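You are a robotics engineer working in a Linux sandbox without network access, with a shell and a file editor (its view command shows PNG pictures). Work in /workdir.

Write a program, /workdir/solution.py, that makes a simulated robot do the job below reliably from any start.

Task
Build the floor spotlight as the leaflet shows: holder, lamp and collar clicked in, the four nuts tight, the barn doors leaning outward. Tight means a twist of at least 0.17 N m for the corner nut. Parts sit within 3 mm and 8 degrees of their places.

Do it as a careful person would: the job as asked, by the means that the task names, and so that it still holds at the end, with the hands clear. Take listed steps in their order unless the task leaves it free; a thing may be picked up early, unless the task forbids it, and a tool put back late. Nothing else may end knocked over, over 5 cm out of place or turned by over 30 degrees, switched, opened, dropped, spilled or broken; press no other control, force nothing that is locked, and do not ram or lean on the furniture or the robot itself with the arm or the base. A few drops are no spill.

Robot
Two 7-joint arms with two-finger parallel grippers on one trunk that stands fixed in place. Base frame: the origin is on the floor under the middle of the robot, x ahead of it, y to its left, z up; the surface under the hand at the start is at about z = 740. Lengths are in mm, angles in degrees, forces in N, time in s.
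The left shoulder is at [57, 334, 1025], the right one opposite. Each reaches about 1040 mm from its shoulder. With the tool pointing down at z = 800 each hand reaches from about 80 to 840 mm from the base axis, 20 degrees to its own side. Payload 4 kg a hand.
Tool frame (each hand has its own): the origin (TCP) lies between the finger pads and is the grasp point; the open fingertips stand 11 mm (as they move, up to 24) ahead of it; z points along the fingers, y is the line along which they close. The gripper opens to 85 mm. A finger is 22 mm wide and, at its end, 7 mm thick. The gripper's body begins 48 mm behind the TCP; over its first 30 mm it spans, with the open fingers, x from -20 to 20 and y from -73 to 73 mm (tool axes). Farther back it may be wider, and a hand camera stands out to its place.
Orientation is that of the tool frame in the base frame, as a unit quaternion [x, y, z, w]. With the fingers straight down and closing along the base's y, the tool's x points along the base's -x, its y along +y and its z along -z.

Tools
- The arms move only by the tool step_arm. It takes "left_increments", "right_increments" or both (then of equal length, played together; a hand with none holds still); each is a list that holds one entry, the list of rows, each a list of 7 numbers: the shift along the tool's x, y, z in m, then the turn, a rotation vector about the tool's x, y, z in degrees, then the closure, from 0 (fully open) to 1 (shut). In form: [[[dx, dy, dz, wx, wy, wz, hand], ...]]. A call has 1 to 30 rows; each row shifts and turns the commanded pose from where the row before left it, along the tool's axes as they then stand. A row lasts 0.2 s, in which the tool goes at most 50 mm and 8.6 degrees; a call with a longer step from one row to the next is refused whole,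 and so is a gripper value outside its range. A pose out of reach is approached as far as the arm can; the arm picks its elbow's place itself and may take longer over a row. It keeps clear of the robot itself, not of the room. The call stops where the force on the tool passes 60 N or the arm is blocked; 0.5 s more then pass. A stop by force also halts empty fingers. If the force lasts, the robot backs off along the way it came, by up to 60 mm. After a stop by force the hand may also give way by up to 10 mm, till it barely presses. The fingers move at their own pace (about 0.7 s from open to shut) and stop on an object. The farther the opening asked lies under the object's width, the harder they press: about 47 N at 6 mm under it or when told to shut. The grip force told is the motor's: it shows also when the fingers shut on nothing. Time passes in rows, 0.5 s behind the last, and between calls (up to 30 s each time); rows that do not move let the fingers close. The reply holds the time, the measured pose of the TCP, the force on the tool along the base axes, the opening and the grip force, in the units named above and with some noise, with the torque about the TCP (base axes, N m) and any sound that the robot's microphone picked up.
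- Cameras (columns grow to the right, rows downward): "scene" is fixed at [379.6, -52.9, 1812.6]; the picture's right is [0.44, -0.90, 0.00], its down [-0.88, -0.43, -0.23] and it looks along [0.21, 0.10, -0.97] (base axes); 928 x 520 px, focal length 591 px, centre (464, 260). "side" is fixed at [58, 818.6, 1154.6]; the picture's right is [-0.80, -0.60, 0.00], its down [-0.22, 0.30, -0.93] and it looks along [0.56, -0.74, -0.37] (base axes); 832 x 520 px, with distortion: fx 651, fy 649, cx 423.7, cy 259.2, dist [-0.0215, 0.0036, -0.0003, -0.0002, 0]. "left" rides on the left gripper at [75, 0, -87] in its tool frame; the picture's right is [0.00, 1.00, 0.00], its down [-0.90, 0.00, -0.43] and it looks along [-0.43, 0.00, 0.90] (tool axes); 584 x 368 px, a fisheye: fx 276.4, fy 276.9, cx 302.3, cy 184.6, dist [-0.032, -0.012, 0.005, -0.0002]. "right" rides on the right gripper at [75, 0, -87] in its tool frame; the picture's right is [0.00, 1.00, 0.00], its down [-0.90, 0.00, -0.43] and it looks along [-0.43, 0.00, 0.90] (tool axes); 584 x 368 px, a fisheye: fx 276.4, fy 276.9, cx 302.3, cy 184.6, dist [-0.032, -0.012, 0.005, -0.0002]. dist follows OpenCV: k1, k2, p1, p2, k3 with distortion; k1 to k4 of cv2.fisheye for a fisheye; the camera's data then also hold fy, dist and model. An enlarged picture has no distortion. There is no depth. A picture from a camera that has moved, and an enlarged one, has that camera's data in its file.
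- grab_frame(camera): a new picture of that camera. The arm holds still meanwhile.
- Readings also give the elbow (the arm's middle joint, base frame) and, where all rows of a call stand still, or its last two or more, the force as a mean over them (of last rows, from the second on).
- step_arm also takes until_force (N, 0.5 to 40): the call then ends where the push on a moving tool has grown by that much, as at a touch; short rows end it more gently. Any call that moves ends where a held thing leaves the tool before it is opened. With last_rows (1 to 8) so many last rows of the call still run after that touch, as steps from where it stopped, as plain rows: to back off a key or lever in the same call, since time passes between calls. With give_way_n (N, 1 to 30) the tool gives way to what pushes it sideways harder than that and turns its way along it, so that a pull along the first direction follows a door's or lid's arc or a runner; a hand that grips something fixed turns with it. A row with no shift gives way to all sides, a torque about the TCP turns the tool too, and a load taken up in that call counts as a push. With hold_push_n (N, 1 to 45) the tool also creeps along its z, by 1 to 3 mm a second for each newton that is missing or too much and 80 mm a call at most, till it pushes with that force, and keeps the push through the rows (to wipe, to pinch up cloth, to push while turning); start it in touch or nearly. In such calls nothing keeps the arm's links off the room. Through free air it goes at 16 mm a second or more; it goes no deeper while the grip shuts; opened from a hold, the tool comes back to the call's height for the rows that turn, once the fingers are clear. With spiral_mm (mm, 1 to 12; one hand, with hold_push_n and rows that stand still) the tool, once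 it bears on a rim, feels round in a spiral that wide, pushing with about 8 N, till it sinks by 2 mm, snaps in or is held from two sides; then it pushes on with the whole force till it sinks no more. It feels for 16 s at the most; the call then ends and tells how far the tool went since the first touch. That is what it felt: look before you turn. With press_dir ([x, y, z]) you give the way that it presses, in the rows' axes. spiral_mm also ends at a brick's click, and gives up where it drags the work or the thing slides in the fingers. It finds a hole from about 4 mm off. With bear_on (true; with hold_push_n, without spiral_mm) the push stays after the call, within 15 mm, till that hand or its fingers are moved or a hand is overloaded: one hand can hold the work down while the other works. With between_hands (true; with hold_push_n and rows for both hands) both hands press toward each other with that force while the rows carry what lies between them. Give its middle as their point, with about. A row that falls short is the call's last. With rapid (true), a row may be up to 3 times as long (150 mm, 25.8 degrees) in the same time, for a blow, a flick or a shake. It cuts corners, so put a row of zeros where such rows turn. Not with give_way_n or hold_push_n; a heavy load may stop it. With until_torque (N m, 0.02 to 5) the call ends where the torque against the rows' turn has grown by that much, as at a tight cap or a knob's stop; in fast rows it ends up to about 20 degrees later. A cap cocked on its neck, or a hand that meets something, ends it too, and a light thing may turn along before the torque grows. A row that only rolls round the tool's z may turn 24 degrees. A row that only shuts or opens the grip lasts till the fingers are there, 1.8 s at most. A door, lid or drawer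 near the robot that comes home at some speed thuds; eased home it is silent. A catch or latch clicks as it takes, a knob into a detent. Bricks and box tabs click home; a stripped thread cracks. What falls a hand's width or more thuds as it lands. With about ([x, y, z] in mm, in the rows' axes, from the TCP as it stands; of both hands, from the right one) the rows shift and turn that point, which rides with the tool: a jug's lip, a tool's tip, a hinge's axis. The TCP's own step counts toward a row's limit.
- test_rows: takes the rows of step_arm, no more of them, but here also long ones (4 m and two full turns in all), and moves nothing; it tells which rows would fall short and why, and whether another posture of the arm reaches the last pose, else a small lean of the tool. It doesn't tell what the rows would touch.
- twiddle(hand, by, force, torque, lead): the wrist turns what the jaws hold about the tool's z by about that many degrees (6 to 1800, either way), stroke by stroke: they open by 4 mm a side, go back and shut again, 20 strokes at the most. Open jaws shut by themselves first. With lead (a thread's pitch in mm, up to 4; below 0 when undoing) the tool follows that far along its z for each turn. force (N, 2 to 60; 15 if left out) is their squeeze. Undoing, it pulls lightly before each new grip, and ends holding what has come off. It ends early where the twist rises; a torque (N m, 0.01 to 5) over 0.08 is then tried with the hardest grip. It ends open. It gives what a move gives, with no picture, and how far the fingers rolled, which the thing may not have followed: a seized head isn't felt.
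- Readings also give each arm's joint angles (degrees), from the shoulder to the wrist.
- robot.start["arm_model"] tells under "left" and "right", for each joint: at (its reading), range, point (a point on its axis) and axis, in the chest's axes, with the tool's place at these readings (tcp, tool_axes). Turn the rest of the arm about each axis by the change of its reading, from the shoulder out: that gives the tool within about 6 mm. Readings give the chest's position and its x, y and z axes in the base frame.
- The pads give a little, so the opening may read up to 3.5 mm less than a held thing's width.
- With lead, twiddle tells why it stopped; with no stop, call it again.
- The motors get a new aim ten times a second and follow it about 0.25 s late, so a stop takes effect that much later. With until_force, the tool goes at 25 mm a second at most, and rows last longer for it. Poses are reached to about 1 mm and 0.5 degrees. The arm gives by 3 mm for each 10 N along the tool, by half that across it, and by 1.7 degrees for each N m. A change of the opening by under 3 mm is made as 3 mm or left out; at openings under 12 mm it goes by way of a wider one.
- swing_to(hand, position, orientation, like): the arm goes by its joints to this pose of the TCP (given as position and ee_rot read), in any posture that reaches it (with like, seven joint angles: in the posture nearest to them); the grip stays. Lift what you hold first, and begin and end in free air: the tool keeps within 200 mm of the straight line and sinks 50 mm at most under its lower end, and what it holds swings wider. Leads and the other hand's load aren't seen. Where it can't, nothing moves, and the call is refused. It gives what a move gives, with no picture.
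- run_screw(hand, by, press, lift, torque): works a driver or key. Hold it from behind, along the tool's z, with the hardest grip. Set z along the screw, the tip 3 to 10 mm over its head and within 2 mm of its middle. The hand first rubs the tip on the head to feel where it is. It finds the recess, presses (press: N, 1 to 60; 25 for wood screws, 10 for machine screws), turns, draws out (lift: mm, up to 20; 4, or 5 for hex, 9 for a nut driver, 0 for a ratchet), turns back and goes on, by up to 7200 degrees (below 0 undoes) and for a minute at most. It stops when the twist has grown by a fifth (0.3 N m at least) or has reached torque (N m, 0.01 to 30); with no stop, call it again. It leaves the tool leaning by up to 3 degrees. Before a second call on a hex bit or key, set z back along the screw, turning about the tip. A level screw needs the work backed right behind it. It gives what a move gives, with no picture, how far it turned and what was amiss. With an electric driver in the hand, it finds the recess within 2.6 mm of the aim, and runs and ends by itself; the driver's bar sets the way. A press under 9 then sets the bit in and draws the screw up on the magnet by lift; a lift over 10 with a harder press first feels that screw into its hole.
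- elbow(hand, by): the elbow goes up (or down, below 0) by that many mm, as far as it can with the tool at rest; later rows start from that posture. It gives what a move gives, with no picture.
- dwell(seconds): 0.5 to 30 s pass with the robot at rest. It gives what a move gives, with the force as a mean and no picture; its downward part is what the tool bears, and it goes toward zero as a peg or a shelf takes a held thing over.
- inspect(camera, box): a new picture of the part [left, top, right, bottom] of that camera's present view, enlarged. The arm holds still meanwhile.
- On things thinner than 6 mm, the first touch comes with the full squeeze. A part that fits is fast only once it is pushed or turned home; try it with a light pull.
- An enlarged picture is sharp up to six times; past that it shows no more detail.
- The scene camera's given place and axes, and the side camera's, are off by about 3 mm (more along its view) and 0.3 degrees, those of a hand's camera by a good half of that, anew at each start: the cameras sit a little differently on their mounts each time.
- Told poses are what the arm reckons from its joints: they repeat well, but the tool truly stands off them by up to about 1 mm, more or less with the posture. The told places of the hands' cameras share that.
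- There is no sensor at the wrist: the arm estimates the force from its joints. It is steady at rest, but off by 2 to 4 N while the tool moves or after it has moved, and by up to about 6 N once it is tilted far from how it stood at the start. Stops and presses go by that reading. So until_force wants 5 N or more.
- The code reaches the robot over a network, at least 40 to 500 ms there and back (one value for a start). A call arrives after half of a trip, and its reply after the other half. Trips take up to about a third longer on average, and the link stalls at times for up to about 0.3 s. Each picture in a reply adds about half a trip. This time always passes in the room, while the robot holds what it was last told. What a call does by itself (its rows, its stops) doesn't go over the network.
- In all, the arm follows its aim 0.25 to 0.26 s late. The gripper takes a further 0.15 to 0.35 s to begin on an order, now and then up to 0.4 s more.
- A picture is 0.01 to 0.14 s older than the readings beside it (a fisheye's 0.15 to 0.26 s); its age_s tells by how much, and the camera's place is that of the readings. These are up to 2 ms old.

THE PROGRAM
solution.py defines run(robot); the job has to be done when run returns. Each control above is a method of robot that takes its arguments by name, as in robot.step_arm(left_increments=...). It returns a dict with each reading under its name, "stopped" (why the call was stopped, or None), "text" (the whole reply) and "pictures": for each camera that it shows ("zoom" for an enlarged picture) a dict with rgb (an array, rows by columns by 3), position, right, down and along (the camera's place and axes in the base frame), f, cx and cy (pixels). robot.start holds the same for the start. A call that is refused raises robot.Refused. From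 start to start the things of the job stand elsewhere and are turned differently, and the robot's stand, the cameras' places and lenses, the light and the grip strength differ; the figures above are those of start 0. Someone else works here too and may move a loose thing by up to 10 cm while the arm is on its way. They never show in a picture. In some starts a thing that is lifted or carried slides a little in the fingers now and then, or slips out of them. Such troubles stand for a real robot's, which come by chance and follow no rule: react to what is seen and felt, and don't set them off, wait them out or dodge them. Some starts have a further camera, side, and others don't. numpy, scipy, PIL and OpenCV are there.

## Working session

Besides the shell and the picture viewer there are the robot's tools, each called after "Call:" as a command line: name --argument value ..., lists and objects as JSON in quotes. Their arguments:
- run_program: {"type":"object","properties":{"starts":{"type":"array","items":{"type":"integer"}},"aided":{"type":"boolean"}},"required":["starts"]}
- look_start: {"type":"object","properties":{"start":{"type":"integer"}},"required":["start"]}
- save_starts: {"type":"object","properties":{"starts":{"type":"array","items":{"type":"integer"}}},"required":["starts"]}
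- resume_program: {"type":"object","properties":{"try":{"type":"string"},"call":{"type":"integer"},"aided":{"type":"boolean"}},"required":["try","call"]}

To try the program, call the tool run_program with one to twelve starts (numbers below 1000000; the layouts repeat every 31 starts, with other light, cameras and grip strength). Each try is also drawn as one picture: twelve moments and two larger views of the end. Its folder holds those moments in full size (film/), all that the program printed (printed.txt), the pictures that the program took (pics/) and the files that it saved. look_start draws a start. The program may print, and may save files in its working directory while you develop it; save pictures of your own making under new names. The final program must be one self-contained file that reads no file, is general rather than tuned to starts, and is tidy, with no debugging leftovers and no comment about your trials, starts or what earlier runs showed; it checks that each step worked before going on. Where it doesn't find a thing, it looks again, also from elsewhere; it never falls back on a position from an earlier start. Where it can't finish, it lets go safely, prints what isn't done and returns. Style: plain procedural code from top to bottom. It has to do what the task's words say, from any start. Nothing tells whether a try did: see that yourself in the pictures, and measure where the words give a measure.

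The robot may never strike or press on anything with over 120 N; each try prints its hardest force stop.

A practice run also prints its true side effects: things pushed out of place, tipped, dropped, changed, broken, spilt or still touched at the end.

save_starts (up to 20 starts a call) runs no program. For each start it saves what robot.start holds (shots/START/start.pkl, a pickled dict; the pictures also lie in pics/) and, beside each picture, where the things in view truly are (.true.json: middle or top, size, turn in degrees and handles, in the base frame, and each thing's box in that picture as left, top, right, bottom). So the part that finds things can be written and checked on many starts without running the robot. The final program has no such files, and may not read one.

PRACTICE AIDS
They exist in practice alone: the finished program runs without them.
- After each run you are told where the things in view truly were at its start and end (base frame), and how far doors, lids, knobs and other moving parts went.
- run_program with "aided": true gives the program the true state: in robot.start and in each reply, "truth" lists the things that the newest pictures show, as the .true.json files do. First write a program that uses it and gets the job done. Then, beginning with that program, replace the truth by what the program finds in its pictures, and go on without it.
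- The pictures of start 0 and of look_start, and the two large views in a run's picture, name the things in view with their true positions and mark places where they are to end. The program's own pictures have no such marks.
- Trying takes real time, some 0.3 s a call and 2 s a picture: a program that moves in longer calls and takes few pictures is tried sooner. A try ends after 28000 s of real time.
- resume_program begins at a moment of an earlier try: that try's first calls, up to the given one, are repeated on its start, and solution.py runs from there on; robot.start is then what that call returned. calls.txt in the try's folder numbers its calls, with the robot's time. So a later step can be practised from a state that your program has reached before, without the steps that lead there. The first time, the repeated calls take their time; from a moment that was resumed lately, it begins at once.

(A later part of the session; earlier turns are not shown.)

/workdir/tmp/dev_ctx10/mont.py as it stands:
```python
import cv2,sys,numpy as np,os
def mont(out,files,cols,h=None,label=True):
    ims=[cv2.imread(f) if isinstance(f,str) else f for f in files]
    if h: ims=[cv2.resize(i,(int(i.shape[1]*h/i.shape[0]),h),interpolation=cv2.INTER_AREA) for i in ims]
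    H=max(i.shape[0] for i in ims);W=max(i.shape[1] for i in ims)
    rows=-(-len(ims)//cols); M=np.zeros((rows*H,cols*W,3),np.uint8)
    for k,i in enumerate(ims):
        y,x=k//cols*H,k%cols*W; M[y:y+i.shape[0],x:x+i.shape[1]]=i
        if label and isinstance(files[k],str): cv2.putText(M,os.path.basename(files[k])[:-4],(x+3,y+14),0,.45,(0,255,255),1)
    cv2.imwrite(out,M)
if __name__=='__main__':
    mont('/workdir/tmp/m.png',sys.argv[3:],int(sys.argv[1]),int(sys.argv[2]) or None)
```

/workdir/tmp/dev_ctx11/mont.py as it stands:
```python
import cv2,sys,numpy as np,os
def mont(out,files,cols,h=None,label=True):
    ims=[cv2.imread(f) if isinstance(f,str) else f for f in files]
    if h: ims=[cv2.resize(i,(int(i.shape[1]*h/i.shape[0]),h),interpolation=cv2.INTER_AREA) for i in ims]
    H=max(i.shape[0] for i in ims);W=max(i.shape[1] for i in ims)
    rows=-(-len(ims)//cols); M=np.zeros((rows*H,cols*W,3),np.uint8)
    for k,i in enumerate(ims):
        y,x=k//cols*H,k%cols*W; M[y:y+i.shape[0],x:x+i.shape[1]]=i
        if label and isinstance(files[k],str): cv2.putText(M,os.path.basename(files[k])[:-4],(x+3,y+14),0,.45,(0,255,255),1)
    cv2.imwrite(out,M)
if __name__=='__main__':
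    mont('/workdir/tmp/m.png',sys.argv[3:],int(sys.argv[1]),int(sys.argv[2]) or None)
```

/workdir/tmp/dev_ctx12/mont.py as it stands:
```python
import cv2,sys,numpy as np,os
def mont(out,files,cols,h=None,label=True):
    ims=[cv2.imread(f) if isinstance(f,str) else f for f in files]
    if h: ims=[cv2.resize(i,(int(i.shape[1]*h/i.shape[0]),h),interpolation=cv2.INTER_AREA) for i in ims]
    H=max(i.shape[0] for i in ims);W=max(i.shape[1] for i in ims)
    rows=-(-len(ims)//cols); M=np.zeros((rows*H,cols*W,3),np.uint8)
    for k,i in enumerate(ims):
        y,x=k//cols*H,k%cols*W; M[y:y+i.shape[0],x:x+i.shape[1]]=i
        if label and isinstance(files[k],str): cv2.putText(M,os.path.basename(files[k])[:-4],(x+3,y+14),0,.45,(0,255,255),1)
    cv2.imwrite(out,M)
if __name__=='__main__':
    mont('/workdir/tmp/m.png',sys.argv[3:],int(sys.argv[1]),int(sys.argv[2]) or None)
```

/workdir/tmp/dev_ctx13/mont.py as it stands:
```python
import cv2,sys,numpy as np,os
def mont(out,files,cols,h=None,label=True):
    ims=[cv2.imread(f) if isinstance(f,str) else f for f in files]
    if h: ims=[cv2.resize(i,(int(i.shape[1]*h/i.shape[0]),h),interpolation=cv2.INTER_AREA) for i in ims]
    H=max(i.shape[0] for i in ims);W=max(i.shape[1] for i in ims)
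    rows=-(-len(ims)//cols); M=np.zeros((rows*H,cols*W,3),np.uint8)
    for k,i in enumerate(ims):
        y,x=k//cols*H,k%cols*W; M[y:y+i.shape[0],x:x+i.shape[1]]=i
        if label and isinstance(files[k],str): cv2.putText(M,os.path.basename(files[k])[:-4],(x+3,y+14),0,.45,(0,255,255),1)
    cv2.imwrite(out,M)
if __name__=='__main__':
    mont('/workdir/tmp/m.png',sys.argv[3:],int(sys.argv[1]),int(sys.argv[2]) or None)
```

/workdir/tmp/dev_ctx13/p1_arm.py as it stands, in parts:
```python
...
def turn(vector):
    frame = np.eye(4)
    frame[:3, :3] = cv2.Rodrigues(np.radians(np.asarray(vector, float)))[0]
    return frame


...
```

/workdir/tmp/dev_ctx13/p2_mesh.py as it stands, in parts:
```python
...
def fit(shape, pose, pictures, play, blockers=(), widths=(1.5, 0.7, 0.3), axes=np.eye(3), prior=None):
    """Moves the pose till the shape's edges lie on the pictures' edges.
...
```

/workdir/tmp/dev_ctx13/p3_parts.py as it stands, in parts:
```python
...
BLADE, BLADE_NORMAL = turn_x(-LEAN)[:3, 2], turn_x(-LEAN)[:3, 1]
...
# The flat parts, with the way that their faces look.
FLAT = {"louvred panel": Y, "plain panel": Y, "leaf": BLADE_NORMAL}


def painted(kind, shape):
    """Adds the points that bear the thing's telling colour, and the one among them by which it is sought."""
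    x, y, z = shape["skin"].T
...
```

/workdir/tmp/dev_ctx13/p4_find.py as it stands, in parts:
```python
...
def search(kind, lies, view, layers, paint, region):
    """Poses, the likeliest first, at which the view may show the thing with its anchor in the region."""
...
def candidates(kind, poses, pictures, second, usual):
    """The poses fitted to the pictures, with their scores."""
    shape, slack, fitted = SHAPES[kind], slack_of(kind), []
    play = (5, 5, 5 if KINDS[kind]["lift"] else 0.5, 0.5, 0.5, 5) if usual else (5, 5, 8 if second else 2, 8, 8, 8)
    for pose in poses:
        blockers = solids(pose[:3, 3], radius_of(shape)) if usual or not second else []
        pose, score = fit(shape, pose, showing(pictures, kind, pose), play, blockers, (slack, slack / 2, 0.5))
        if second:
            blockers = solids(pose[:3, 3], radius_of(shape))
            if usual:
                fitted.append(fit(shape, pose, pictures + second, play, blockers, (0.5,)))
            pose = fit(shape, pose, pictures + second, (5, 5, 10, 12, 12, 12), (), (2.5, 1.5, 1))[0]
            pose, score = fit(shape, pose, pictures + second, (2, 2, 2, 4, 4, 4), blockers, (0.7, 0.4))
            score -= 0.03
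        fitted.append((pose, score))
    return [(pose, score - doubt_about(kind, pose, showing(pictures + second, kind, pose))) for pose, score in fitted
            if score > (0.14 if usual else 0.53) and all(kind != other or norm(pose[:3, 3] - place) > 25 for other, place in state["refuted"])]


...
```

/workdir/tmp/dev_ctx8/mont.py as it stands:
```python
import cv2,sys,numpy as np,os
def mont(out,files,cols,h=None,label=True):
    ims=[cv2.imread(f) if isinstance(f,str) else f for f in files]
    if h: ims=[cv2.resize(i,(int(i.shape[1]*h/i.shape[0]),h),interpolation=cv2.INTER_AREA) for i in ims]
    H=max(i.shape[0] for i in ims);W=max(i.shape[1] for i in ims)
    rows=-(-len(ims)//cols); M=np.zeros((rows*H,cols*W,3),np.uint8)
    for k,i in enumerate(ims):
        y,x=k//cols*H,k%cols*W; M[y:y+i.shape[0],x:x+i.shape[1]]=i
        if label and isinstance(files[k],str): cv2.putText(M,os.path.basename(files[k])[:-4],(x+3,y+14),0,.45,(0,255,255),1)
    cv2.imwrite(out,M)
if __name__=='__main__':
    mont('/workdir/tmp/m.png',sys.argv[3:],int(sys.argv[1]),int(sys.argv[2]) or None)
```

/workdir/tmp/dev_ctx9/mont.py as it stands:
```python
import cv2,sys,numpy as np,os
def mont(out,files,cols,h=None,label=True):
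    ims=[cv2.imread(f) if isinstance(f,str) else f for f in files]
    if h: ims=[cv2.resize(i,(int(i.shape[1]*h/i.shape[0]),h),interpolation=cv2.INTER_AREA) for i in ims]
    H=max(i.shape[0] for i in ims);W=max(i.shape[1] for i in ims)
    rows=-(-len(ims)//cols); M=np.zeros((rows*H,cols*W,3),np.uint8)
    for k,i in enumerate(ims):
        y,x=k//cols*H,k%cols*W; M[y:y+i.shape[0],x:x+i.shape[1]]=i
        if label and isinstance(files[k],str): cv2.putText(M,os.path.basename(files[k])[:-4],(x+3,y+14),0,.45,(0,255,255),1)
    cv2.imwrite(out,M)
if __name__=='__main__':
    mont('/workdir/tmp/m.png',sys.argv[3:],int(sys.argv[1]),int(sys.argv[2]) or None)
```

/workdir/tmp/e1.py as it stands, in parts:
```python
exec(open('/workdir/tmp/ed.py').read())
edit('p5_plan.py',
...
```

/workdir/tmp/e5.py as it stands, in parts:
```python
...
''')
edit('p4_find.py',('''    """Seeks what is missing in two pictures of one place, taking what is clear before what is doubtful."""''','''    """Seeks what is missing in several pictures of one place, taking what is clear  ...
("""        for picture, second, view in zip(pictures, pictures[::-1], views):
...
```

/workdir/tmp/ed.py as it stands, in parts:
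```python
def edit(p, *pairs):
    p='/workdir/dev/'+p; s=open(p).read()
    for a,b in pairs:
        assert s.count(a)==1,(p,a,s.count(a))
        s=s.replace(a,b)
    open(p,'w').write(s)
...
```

```bash
cd /workdir && sed -n '40,60p' dev/p3_parts.py; sed -n '1,/^def witness_poses/p' dev/p7_move.py; sed -n '/^def press/,$p' dev/p7_move.py
```

```text
def leaf_faces():
    """The origin lies in the bend; the tab points down and the blade leans toward +y."""
    blade = prism([(-17.6, 0), (17.6, 0), (27, 9.2), (34, 44.6), (-34, 44.6), (-27, 9.2)], -1.3, 1.3)
    tab = loft([oblong(14, -0.25, 1.85, -15.7), oblong(15, -1.25, 2.85, -14), oblong(15, -1.25, 2.85, 0.5)])
    return moved(turn_x(90 - LEAN), blade) + tab


SLOTS = (-63, -21, 21, 63)
STUDS = round_about(moved(shift(STUD, STUD), lathe([(2.95, POST_TOP), (2.95, 130.5), (1.85, 132)], 12)))
PANEL = box(-42.3, 42.3, -1.5, 1.5, 0, 79)
FACES = {
    "leaflet": moved(turn_y(28.2), box(0, 4, -208, 208, 0, 316) + box(-0.5, 0, -190, -106, 11, 83)),
    "chassis": chassis_faces(),
    "studs": STUDS,
    "stocked rack": rack_faces(35, 30) + sum((moved(shift(0, slot, 6), PANEL) for slot in SLOTS), []),
    "panel rack": rack_faces(35, 30),
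    "leaf rack": rack_faces(25, 20.5),
    "mount": box(-56, 56, -56, 56, 0, 7.8) + box(-28.8, 28.8, -28.8, 28.8, 7.8, 13.7) + ring_at(24.1, 13.7, 32) + ring_at(24.1, 0, 32)
    + round_about(moved(shift(STUD, STUD), ring_at(3.9, 7.8, 12))),


# ---------------------------------------------------------------- moving through free air

class Trouble(Exception):
    """An action did not go as planned."""


def held_by(hand):
    return state["hold"] if state["hold"] and state["hold"]["hand"] == hand else None


def arm_points(hand):
    """Points on a hand and its forearm."""
    forearm = np.linspace(carry(tool(hand), -WRIST_TO_TCP * Z), reading(hand, "elbow"), 8)
    return np.vstack([carry(tool(hand), hand_points(hand_boxes(0, 85), 4)), *(forearm + 55 * way for way in (X, Y, Z, -X, -Y, -Z))])


def raised(hand, pose, height):
    """The pose lifted to the height, and drawn toward the shoulder as far as the reach demands."""
    inward = unit((state["shoulder"][hand] - pose[:3, 3]) * (1, 1, 0))
    poses = np.array([shift(*(inward * pull + Z * max(0, height - pose[2, 3]))) @ pose for pull in range(0, 200, 15)])
    reached = np.isfinite(strain(hand, poses))
    return poses[reached.argmax()] if reached.any() else None


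def aloft(hand, pose):
    """The pose lifted well above all that stands on the table, or as high as the arm can."""
    return next((high for height in (1100, 1050, 1000) if (high := raised(hand, pose, height)) is not None), pose)


def gaps_at(hand, poses, points):
    """The room that the hand, its load and its forearm have at each of the poses."""
    width, hold = float(reading(hand, "grip_width")), held_by(hand)
    boxes = hand_boxes(width, width)
    if hold:
        load = carry(inv(hold["grip"]["frame"]), SHAPES[hold["thing"]["kind"]]["points"])
        load = np.vstack([load, load * (1, -1, 1)])
        boxes = np.vstack([boxes, np.float32([(load.min(0), load.max(0))])])
    corners, tall = hand_points(boxes, 2), points[points[:, 2] > TABLE + 60]
    for pose in poses:
        yield min(room(pose, boxes, points), carry(pose, corners)[:, 2].min() - TABLE - 25, arm_room(hand, pose, tall))


def hazard(hand, path, points):
    """By how much the hand and its load lack room along the path. They may have less near its ends."""
    path = path[:1] + through(path, 24)
    gaps = np.array(list(gaps_at(hand, path, points)))
    gone = np.cumsum([0] + [46 * rows_between(a, shift(z=0.7 * (a - b)[2, 3]) @ b) for a, b in zip(path, path[1:])])
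    wanted = np.minimum(20, np.minimum(gaps[0] - 1 + gone / 5, gaps[-1] - 1 + (gone[-1] - gone) / 5))
    return float((np.clip(wanted - gaps, 0, None) ** 2).sum())


def low_way(hand, start, goal, points):
    """The way that keeps a load close above the table and the things on it, so that it has not far to fall; None if there is none."""
    poses, heights = [start] + arc(hand, start, goal), []
    for pose in poses:
        column = np.array([placed(pose, (*pose[:2, 3], height)) for height in np.arange(TABLE + 70, 1100, 6)])
        column = column[np.isfinite(strain(hand, column))]
        heights.append(next((high[2, 3] for high, gap in zip(column, gaps_at(hand, column, points)) if gap > 21), np.inf))
    if max(heights) == np.inf:
        return None
    heights = ndimage.maximum_filter1d(ndimage.grey_closing(heights, 3), 3)
    return through([start] + [placed(pose, (*pose[:2, 3], height)) for pose, height in zip(poses, heights)] + [goal], 36)


def ways_between(hand, start, goal, points):
    """Ever higher ways from the start to the goal."""
    if rows_between(start, goal) < 4:
        yield straight(start, goal, 25)
    far, low = norm((goal - start)[:2, 3]) > 50, min(start[2, 3], goal[2, 3]) < TABLE + 215
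    if held_by(hand) and far and low and (path := low_way(hand, start, goal, points)):
        yield path
    for height in range(int(min(start[2, 3], goal[2, 3])), 1150, 30):
        for back in (0, 80):
            first, last = (raised(hand, pose @ shift(z=-back), height) for pose in (start, goal))
            if first is not None and last is not None:
                yield straight(start, first, 30) + [first] + arc(hand, first, last) + [last] + straight(last, goal, 30)
    yield arc(hand, start, goal)


def way_to(hand, goal):
    """The lowest way to the goal that is clear of the things and of the other arm."""
    start, without = state["aim"][hand], [state["hold"]["thing"]] if held_by(hand) else []
    points = np.float32(np.vstack([obstacles(start[:3, 3], without), obstacles(goal[:3, 3], without), arm_points(other_than(hand))]))
    least, best = np.inf, None
    for path in ways_between(hand, start, goal, points):
        lack = hazard(hand, [start] + path, points)
        if lack < least - 4:
            least, best = lack, path
        if least < 4:
            break
    return best


def go_along(hand, path):
    """Follows the path, if the arm can do so from the posture that it has. Tells whether it can."""
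    if not can_follow(hand, path):
        return False
    if reason := follow(hand, path)["stopped"]:
        state["astray"] = "left the tool" not in reason
        raise Trouble("the arm was stopped on its way" if state["astray"] else "the part has slipped out")
    return True


def travel(hand, goal):
    """Takes the hand to the goal. Where the arm needs another posture for that, it takes it high above the table."""
    if held_by(hand):
        state["hold"]["came from"] = tool(hand)[:3, 3]
    if not go_along(hand, way_to(hand, goal)):
        first, last = (aloft(hand, pose) for pose in (state["aim"][hand], goal))
        if not go_along(hand, way_to(hand, first)):
            line(hand, first, 30)
        for joints in np.linspace(joints_for(hand, first), joints_for(hand, last), 2 + state["troubles"] % 3)[1:]:
            swing(hand, pose_for(hand, joints))
        go_along(hand, way_to(hand, goal))
    if rows_between(tool(hand), goal, 15) > 1:
        raise Trouble("the arm does not get there")
    raise_elbow(hand)
    if rows_between(tool(hand), goal, 2) > 1:
        line(hand, goal)
    carry_along()


def carry_along():
    if state["hold"]:
        state["hold"]["thing"]["pose"] = tool(state["hold"]["hand"]) @ inv(state["hold"]["grip"]["frame"])


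def park(hand):
    """Takes the arm out of the scene camera's view and out of the other arm's way, its shoulder, elbow and wrist bent as the plans take them."""
    pose = shift(197, 706 * SIDE[hand], 960) @ turn_z(180 + 70 * SIDE[hand]) @ DOWN
    if rows_between(tool(hand), pose) > 1:
        travel(hand, pose)
        if reading(hand, "joint angles")[[1, 5]].min() < 0:
            swing(hand, pose)
        call("elbow", hand=hand, by=200)
        state["aim"][hand] = tool(hand)


def viewpoint(hand, pose, back=100):
    """A pose from which the hand sees what it is to grip at the given one."""
    for distance in range(back, 20, -15):
        view = raised(hand, pose @ shift(z=-distance), TABLE + 95)
        if view is not None:
            return view
    return pose @ shift(z=-30)


def vantage(point, distance):
    """What it costs to see the point from above, the best hand for that, and three poses, not in one line, from which to look."""
    points, best = obstacles(point), (np.inf, None, None)
    for hand in HANDS:
        outward = shift(*point) @ turn_z(heading(point - state["shoulder"][hand]))
        for lean in range(-10, 61, 10):
            for third, extra in ((min(lean + 24, 65), max(0, lean - 41) / 10), (lean - 22, 0.5), (lean + 10, 2)):
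                for spin, nearness in ((180, 1), (135, 1), (225, 1), (180, 0.7), (180, 1.4)):
                    poses = np.array([outward @ turn_y(-pitch) @ turn_x(roll) @ turn_z(spin) @ DOWN @ shift(z=-distance / nearness)
                                      for pitch, roll in ((lean, -14), (third, 0), (lean, 14))])
                    cost = strain(hand, poses).max() + extra + abs(lean - 10) / 20 + abs(spin - 180) / 200 + 5 * abs(nearness - 1)
                    if cost < best[0] and all(room(pose, hand_boxes(0, 85), points) > 20 and arm_room(hand, pose, points) > 10
                                              and over_table(pose, {"width": 85}) > 15 for pose in poses):
                        best = cost, hand, poses
    return best


def witness_poses(hand, thing, drop):
def press(hand, poses, force, **options):
    """Plays the poses while the hand presses straight down with that force."""
    return follow(hand, poses, hold_push_n=float(force), press_dir=(-tool(hand)[2, :3]).tolist(), **options)


def relieve(hand):
    """Raises the hand till it no longer presses down."""
    for _ in range(4):
        if reading(hand, "ft_force")[2] > 4:
            line(hand, shift(z=0.6 * reading(hand, "ft_force")[2]) @ state["aim"][hand])
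```

```bash
cd /workdir && cat > tmp/e2.py <<'E'
exec(open('/workdir/tmp/ed.py').read())
edit('p3_parts.py',
('''FLAT = {"louvred panel": Y, "plain panel": Y, "leaf": BLADE_NORMAL}
''','''FLAT = {"louvred panel": Y, "plain panel": Y, "leaf": BLADE_NORMAL}

# Turns after which most of a part, but not all of it, looks the same.
TWINS = {"leaf": [turn(BLADE * 180)]}
'''))
edit('p4_find.py',
('''            pose, score = fit(shape, pose, pictures + second, (2, 2, 2, 4, 4, 4), blockers, (0.7, 0.4))
''','''            pose, score = max((fit(shape, pose @ twin, pictures + second, (2, 2, 2, 4, 4, 4), blockers, (0.7, 0.4))
                               for twin in [np.eye(4)] + TWINS.get(kind, [])), key=lambda sight: sight[1])
'''))
E
export OMP_NUM_THREADS=1 OPENBLAS_NUM_THREADS=1; K=3 python3 tmp/st2.py 044/327:1122 044/327:1139 044/327:1152 044/327:1165; python3 tmp/e2.py;  K=3 python3 tmp/st2.py 044/327:1122 044/327:1139 044/327:1152 044/327:1165
```

```text
044/327:1122 ['leaf']
    True 0.62 leaf 0.81/0.81@772,505,743 t114 0.81/0.81@772,505,743 t114 0.81/0.81@772,505,743 t114
  -> [('leaf', array([772.3, 505.7, 744.4]), 114)] 1s
044/327:1139 ['leaf']
    True 0.62 leaf 0.80/0.80@361,532,744 t114 0.80/0.80@361,532,744 t114 0.80/0.80@361,532,744 t114
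  -> [('leaf', array([361. , 532.9, 744.4]), 114)] 1s
044/327:1152 ['leaf']
    True 0.62 leaf 0.58/0.64@468,424,773 t2 0.50/0.53@467,424,773 t0 0.20/0.25@468,428,741 t72
    True 0.62 leaf 0.49/0.54@467,424,773 t0 0.48/0.53@467,424,773 t0 0.28/0.32@462,425,760 t62
    True 0.62 leaf 0.61/0.67@468,424,773 t2 0.49/0.53@467,424,773 t0 0.19/0.25@470,428,741 t73
    False 0.53 leaf 0.62/0.69@472,425,776 t47 0.61/0.68@472,425,776 t47 0.61/0.68@472,425,776 t47
  -> [('leaf', array([472.8, 425.4, 776.4]), 48)] 6s
044/327:1165 ['leaf']
    True 0.62 leaf 0.62/0.63@385,312,747 t110 0.62/0.62@385,312,747 t110 0.51/0.52@386,312,740 t73
  -> [('leaf', array([385.5, 312.9, 747. ]), 111)] 1s
044/327:1122 ['leaf']
    True 0.62 leaf 0.81/0.81@772,505,743 t114 0.81/0.81@772,505,743 t114 0.81/0.81@772,505,743 t114
  -> [('leaf', array([772.3, 505.7, 744.4]), 114)] 1s
044/327:1139 ['leaf']
    True 0.62 leaf 0.80/0.80@361,532,744 t114 0.80/0.80@361,532,744 t114 0.80/0.80@361,532,744 t114
  -> [('leaf', array([361. , 532.9, 744.4]), 114)] 1s
044/327:1152 ['leaf']
    True 0.62 leaf 0.58/0.64@468,424,773 t2 0.50/0.53@467,424,773 t0 0.20/0.25@468,428,741 t72
    True 0.62 leaf 0.49/0.54@467,424,773 t0 0.48/0.53@467,424,773 t0 0.28/0.32@462,425,760 t62
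    True 0.62 leaf 0.61/0.67@468,424,773 t2 0.49/0.53@467,424,773 t0 0.19/0.25@470,428,741 t73
    False 0.53 leaf 0.58/0.64@468,424,773 t2 0.50/0.53@467,424,773 t0 0.50/0.53@467,424,773 t0
  -> [('leaf', array([468.4, 424.2, 773.6]), 2)] 6s
044/327:1165 ['leaf']
    True 0.62 leaf 0.62/0.63@385,312,747 t110 0.62/0.62@385,312,747 t110 0.53/0.54@386,311,745 t119
  -> [('leaf', array([385.5, 312.9, 747. ]), 111)] 1s
```

View /workdir/tmp/m.png

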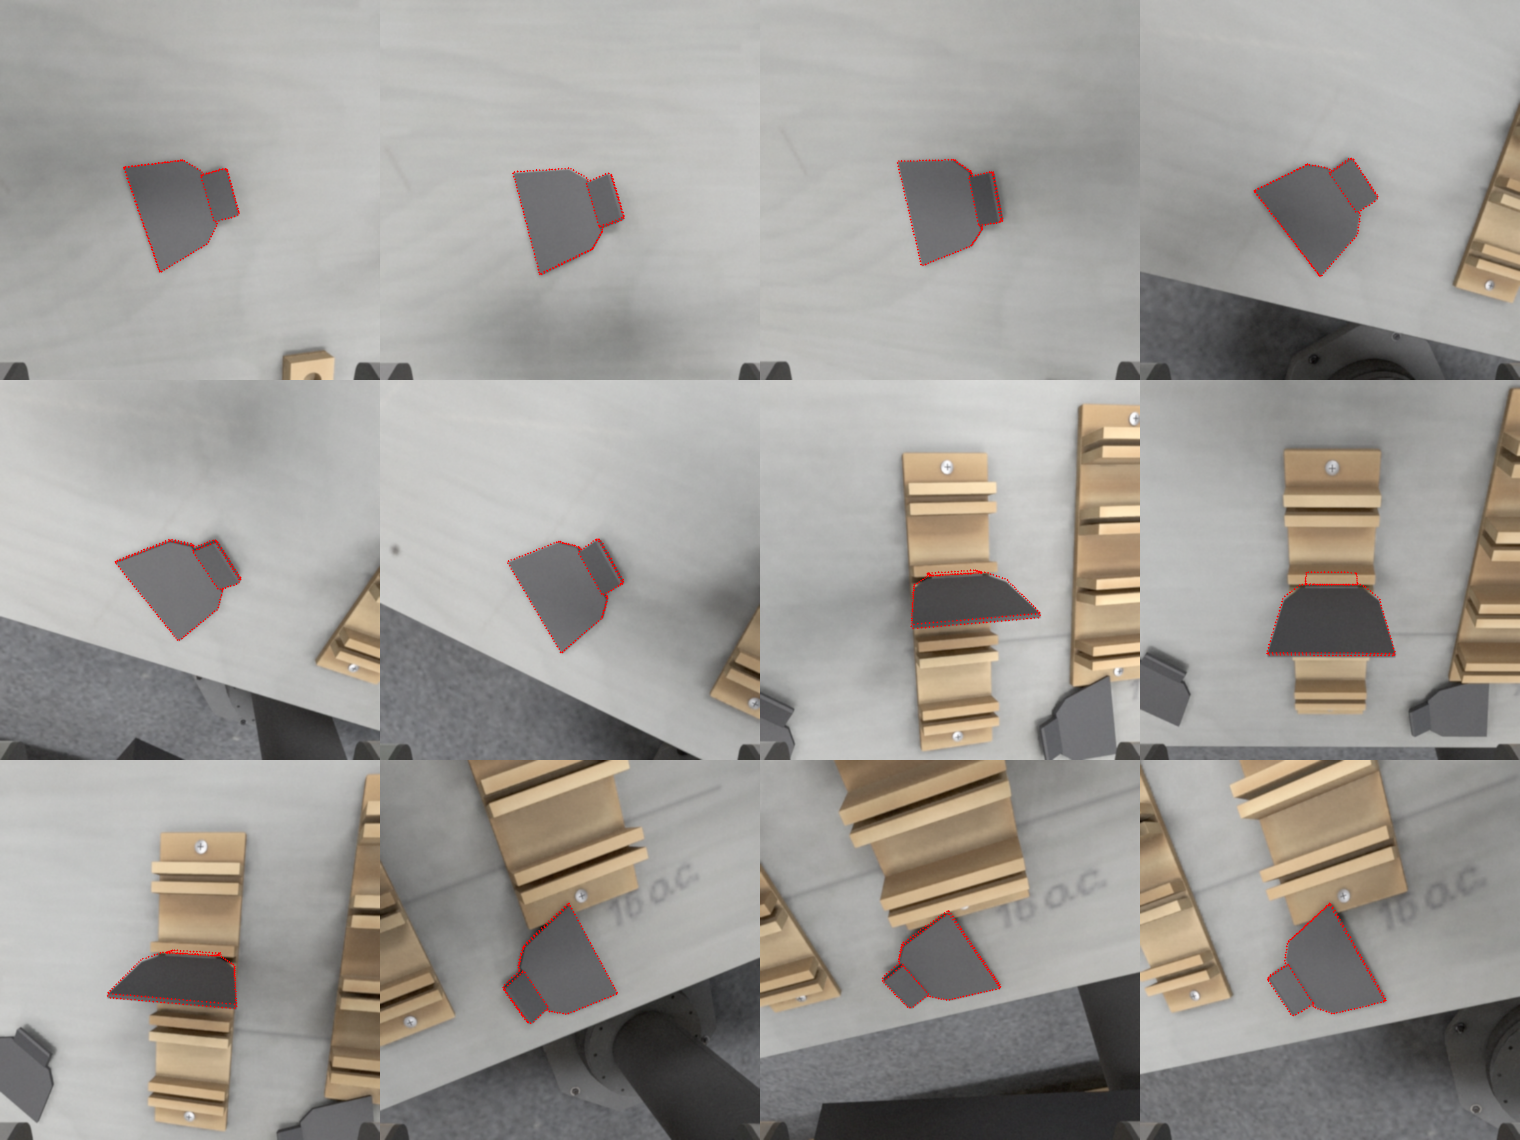

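```bash
cd /workdir && for x in "316 is.not.in.its.seat" "325 lamp.could.not" "313 lamp.could.not" "313 collar.has.slipped" "326 has.not.clicked" "314 leaf.could.not"; do set -- $x; echo "=== $x"; grep -v "^     line\|elbow" runs/044_start$1/log.txt | grep -m1 -B13 "$2" | sed -e 's/  */ /g' -e "s/'//g" | cut -c1-170; done
```

```text
=== 316 is.not.in.its.seat
 locate leaf 0.72 at [572.6 124.4 930.0] moved [-1.2 -0.3 0.5] [-0.7 0.0 0.5] o1446_259.jpg 0.2s
 > feel_in #1446 t2367 real3375
 #1448 t2370 step_arm {until_force: 8} [556.3 95.0 959.5] F [-0.2 0.5 0.5] w 2.1 
 #1450 t2375 step_arm {until_force: 6} [556.0 96.0 940.4] F [-1.2 0.4 0.8] w 2.1 stopped in row 16 (right hand): the force on the tool changed by as much as was asked; th
 #1451 t2377 step_arm {until_force: 9} [555.3 95.9 940.3] F [-1.5 1.0 0.4] w 2.1 stopped in row 6 (right hand): the force on the tool changed by as much as was asked; the
 > check_seat #1453 t2379 real3403
 locate collar 0.85 at [616.0 118.9 874.2] moved [-0.6 1.0 -0.5] [0.0 -0.0 0.3] o1455_260.jpg 0.1s
 locate collar 0.64 at [616.7 119.1 873.9] moved [0.6 0.3 -0.3] [0.0 0.0 -0.0] o1457_261.jpg 0.1s
 locate leaf 0.71 at [571.5 126.9 903.2] moved [-1.3 1.7 2.9] [-1.3 -5.2 -0.0] o1457_262.jpg 0.0s
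 locate leaf 0.70 at [571.5 126.9 903.2] moved [-0.1 1.5 3.5] [-0.8 -1.7 -0.1] o1457_263.jpg 0.0s
 locate leaf 0.58 at [571.5 126.2 900.9] moved [1.2 0.6 1.9] [0.4 -1.7 -0.2] o1457_264.jpg 0.0s
 locate leaf 0.51 at [571.6 127.5 905.9] moved [-1.4 2.8 3.0] [-2.4 -2.1 0.7] o1457_265.jpg 0.0s
 locate leaf 0.58 at [572.0 129.3 906.4] moved [-0.9 4.6 3.5] [0.4 -2.6 -0.5] o1457_266.jpg 0.3s
 !! check_seat the leaf is not in its seat
=== 325 lamp.could.not
 travel left [598.8 330.6 859.6] ways 1 lack 0 err [0.4 0.3 0.1] [0.1 0.3 0.1] q [ -4 48 11 72 -26 74 -47] 4s
 > refine #134 t191 real232
 locate lamp 0.75 at [587.2 304.2 747.4] moved [0.2 -0.2 -0.1] [-0.0 -0.0 -0.3] o0136_025.jpg 0.0s
 locate panel rack 0.63 at [512.4 227.8 755.0] moved [-0.8 -0.2 -0.0] [-0.0 0.0 -0.3] o0136_026.jpg 0.1s
 locate plain panel 0.83 at [575.9 227.3 785.7] moved [-0.3 -0.8 0.2] [-0.0 -0.0 0.2] o0136_027.jpg 0.0s
 locate leaf rack 0.76 at [485.8 348.2 750.2] moved [-0.3 0.8 -0.1] [0.1 0.1 -0.3] o0136_028.jpg 0.1s
STEP 2 lamp #136
 plan 8.6 first:left lean20 w40 gap4 gc2.8 down:left lean8 w40 gap25 gc2.8 8.3s
 > pick_up #136 t192 real242
 travel left [590.6 308.0 793.8] ways 1 lack 0 err [-1.1 -0.5 -0.1] [0.1 -0.0 0.2] q [ -3 52 10 78 -28 64 -45] 1s
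 locate lamp 0.75 at [587.4 304.4 747.5] moved [0.2 0.1 0.1] [-0.0 -0.0 -0.0] o0141_029.jpg 0.0s
 #143 t206 step_arm {until_force: 8} [586.7 298.2 764.3] F [1.9 0.6 1.3] w 48.4 
 shut left 12.4 F [0.2 2.6 2.5]
 !! pick_up the lamp could not be gripped
=== 313 lamp.could.not
 travel left [680.9 456.7 924.7] ways 1 lack 0 err [0.2 -0.3 0.9] [0.2 -0.1 -0.1] q [ -3 52 6 48 9 82 -10] 2s
STEP 2 lamp #184
 plan 8.0 first:left lean58 w16 gap10 gc2.5 last:left lean33 w16 gap5 gc2.5 1.5s
 travel left [620.1 603.0 835.0] ways 1 lack 0 err [-0.6 0.3 -0.5] [-0.2 0.2 0.3] q [-48 82 -7 25 -43 105 120] 6s
 > refine #188 t240 real291
 locate lamp 0.81 at [663.0 497.5 747.6] moved [0.2 0.5 0.2] [-0.1 -0.0 0.2] o0190_035.jpg 0.1s
STEP 2 lamp #190
 plan 5.0 first:left lean58 w16 gap10 gc2.5 last:left lean33 w16 gap5 gc2.5 1.4s
 > pick_up #190 t241 real294
 travel left [649.7 552.9 778.6] ways 1 lack 0 err [0.1 -0.4 -0.2] [0.1 -0.2 -0.0] q [-44 83 -8 32 -42 95 124] 1s
 locate lamp 0.83 at [663.0 497.5 747.5] moved [0.0 -0.0 0.0] [-0.0 0.0 -0.1] o0195_036.jpg 0.0s
 #197 t250 step_arm {until_force: 8} [656.6 528.8 761.9] F [0.4 -1.2 2.8] w 23.5 
 shut left 0.0 F [-1.1 0.2 3.8]
 !! pick_up the lamp could not be gripped
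=== 313 collar.has.slipped
STEP 14 collar #1083
 plan 2.4 first:left lean17 w82 gap25 gc0.9 last:left lean17 w82 gap9 gc0.9 0.6s
 travel left [780.2 125.4 860.2] ways 1 lack 0 err [0.2 0.2 -0.1] [-0.3 -0.1 0.0] q [ 14 61 7 42 -19 64 45] 4s
 > refine #1087 t1658 real2437
 locate collar 0.75 at [801.2 100.8 752.5] moved [-0.4 0.3 0.2] [0.0 0.0 0.0] o1089_189.jpg 0.1s
STEP 14 collar #1089
 plan -0.6 first:left lean17 w82 gap25 gc0.9 last:left lean17 w82 gap9 gc0.9 0.4s
 > pick_up #1089 t1659 real2439
 travel left [793.1 110.2 793.2] ways 1 lack 0 err [-0.0 0.4 0.3] [0.1 -0.0 -0.1] q [ 14 68 7 39 -19 60 44] 1s
 locate collar 0.81 at [801.0 100.8 752.4] moved [-0.1 -0.0 0.1] [-0.0 -0.1 -0.1] o1094_190.jpg 0.1s
 #1096 t1665 step_arm {until_force: 8} [799.0 103.6 764.5] F [1.3 -1.0 2.2] w 85.3 
 shut left 81.9 F [1.2 -0.8 2.0]
 #1098 t1669 step_arm {} [798.6 104.3 802.1] F [1.3 -0.6 0.9] w 34.3 stopped in row 5 (left hand): the held thing left the tool; the commanded pose is now the measured on
 !! pick_up the collar has slipped
=== 326 has.not.clicked
 #1021 t1657 step_arm {until_force: 6} [434.5 468.2 885.2] F [1.3 0.5 1.4] w 81.9 stopped in row 8 (left hand): the force on the tool changed by as much as was asked; the
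 > check_seat #1023 t1660 real2496
 locate mount 0.75 at [439.6 472.7 860.7] moved [-0.1 0.0 -0.3] [0.0 -0.0 -0.0] o1025_187.jpg 0.1s
 locate collar 0.79 at [439.7 472.4 875.6] moved [0.1 -0.3 0.7] [0.1 0.2 -0.0] o1025_188.jpg 0.0s
 locate collar 0.79 at [439.7 472.4 875.6] moved [-0.0 0.1 -0.0] [-0.1 -0.0 -0.1] o1025_189.jpg 0.0s
STEP 14 collar #1025
 > click_in #1025 t1661 real2498
 travel left [439.5 472.6 922.0] ways 1 lack 0 err [0.6 -0.1 0.3] [0.0 -0.2 -0.1] q [-16 21 6 105 -2 54 29] 3s
 locate mount 0.78 at [439.6 473.1 860.3] moved [0.1 0.3 -0.3] [-0.0 0.0 0.0] o1030_190.jpg 0.1s
 locate collar 0.80 at [439.7 472.8 875.3] moved [0.1 -0.2 0.8] [0.0 0.0 -0.1] o1032_191.jpg 0.1s
 #1036 t1672 step_arm {until_force: 6} [440.0 472.9 903.5] F [2.4 0.8 2.2] w 74.5 stopped in row 4 (left hand): the force on the tool changed by as much as was asked; the
 #1037 t1674 step_arm {hold_push_n: 12.0} [440.5 472.5 902.6] F [-0.2 -1.2 15.4] w 76.8 
 #1038 t1675 step_arm {hold_push_n: 12.0} [440.9 472.8 904.7] F [0.6 -1.7 3.0] w 70.7 stopped in row 3 (left hand): the held thing left the tool; the commanded pose is no
 !! click_in the collar has not clicked
=== 314 leaf.could.not
 plan 16.1 first:left lean30 w30 gap2 gc1.9 down:left lean30 w30 gap25 gc1.9 2.7s
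 travel right [197.0 -706.0 960.0] ways 2 lack 0 err [-0.2 -0.7 0.6] [-0.2 0.1 -0.0] q [-37 21 45 103 -16 62 17] 12s
 travel left [562.9 519.0 856.4] ways 1 lack 0 err [-0.1 -0.2 -0.1] [0.1 -0.0 0.1] q [-27 54 15 64 -34 86 -38] 7s
 > refine #1476 t2547 real3542
 locate leaf 0.93 at [559.9 485.7 744.5] moved [-0.3 0.4 0.1] [-0.1 0.0 0.0] o1478_265.jpg 0.1s
STEP 19 leaf #1478
 plan 12.9 first:left lean30 w30 gap2 gc1.9 down:left lean30 w30 gap25 gc1.9 2.6s
 > pick_up #1478 t2549 real3546
 travel left [559.8 484.5 795.8] ways 1 lack 0 err [0.3 -0.2 0.0] [0.1 0.0 -0.1] q [-24 57 14 72 -36 76 -35] 2s
 locate leaf 0.89 at [559.8 485.7 744.6] moved [-0.1 -0.0 0.1] [-0.2 -0.0 -0.1] o1483_266.jpg 0.0s
 #1485 t2559 step_arm {until_force: 8} [558.3 469.3 769.1] F [-0.5 1.7 2.7] w 38.0 
 #1486 t2561 step_arm {} [557.9 469.2 769.6] F [-0.6 2.3 2.9] w 0.0 stopped in row 1 (left hand): the held thing left the tool; the commanded pose is now the measured one
 shut left 0.0 F [-0.6 2.3 2.9]
 !! pick_up the leaf could not be gripped
```

```bash
cd /workdir && cat > tmp/a4.py <<'E'
import re,glob,collections,sys
res=collections.defaultdict(lambda: collections.Counter())
for f in sorted(sum([glob.glob('runs/0%s_*/log.txt'%a) for a in sys.argv[1:]],[])):
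    L=open(f).read().split('STEP ')
    for b in L[1:]:
        kind=' '.join(b.split('\n')[0].split()[1:-1])
        if '> pick_up' not in b: continue
        m=re.search(r'first:\w+ lean(\d+) w(\d+) gap\d+ gc([\d.]+)',b)
        e=re.search(r'!! pick_up (.*)',b); e=e.group(1).replace('the '+kind,'').strip() if e else 'ok'
        if 'not where' in e: continue
        res[(kind,int(m.group(2)),int(round(int(m.group(1))/15)*15))][e]+=1
for k in sorted(res):
    if k[0] in('lamp','leaf','collar') or len(res[k])>1 or 'ok' not in res[k]: print(k,dict(res[k]))
E
python3 tmp/a4.py 36 37 38 42 44; ls runs/044_start313/o019* runs/044_start313/o02[0-2]*; python3 dev/mont.py 4 380 runs/044_start313/o0195_036.jpg runs/044_start313/pics/20[4-9]_zoom.png runs/044_start325/o0141_029.jpg runs/044_start325/pics/15[0-5]_zoom.png
```

```text
('collar', 82, 0) {'ok': 42, 'has slipped': 1}
('collar', 82, 15) {'ok': 19, 'has slipped': 1}
('collar', 82, 30) {'ok': 3}
('collar', 82, 45) {'ok': 2}
('filter', 4, 0) {'ok': 32, 'could not be gripped': 1}
('filter', 4, 15) {'ok': 8, 'could not be gripped': 2}
('filter', 4, 45) {'could not be gripped': 2}
('lamp', 13, 15) {'ok': 9}
('lamp', 15, 0) {'ok': 19}
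('lamp', 15, 15) {'ok': 7}
('lamp', 15, 30) {'ok': 1}
('lamp', 15, 60) {'ok': 36}
('lamp', 16, 60) {'ok': 7, 'could not be gripped': 1}
('lamp', 19, 0) {'ok': 2}
('lamp', 40, 15) {'could not be gripped': 2}
('lamp', 43, 0) {'ok': 5}
('lamp', 43, 15) {'ok': 4}
('lamp', 43, 30) {'ok': 2}
('lamp', 43, 45) {'ok': 1}
('lamp', 44, 15) {'ok': 1}
('leaf', 3, 30) {'ok': 4}
('leaf', 3, 45) {'ok': 2}
('leaf', 30, 0) {'ok': 47, 'the arm was stopped on its way': 1, 'has slipped': 1, 'could not be gripped': 8}
('leaf', 30, 15) {'ok': 154, 'has slipped': 3, 'could not be gripped': 4}
('leaf', 30, 30) {'has slipped': 1, 'ok': 8, 'could not be gripped': 2}
('leaf', 30, 45) {'ok': 3, 'could not be gripped': 1}
('leaf', 31, 0) {'could not be gripped': 2}
('leaf', 31, 15) {'ok': 2, 'could not be gripped': 2}
('leaf', 31, 30) {'ok': 2}
('leaf', 59, 15) {'ok': 3}
('leaf', 61, 30) {'ok': 1}
('lens', 54, 15) {'has slipped': 1, 'ok': 10}
('louvred panel', 3, 0) {'ok': 87, 'has slipped': 1}
('louvred panel', 3, 15) {'ok': 14, 'has slipped': 1}
('mount', 58, 0) {'ok': 43, 'has slipped': 2}
('nut', 22, 0) {'ok': 161, 'has slipped': 1, 'could not be gripped': 2}
('nut', 22, 15) {'ok': 50, 'could not be gripped': 3}
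('nut', 22, 30) {'ok': 10, 'has slipped': 1}
('plain panel', 3, 0) {'ok': 96, 'has slipped': 2}
('plain panel', 79, 15) {'could not be gripped': 1, 'ok': 2}
('reflector', 56, 0) {'ok': 35, 'has slipped': 1}
('ring', 56, 0) {'has slipped': 2, 'ok': 33}
('ring', 56, 15) {'ok': 19, 'has slipped': 1}
runs/044_start313/o0190_035.jpg
runs/044_start313/o0195_036.jpg
runs/044_start313/o0220_037.jpg
runs/044_start313/o0225_038.jpg
```

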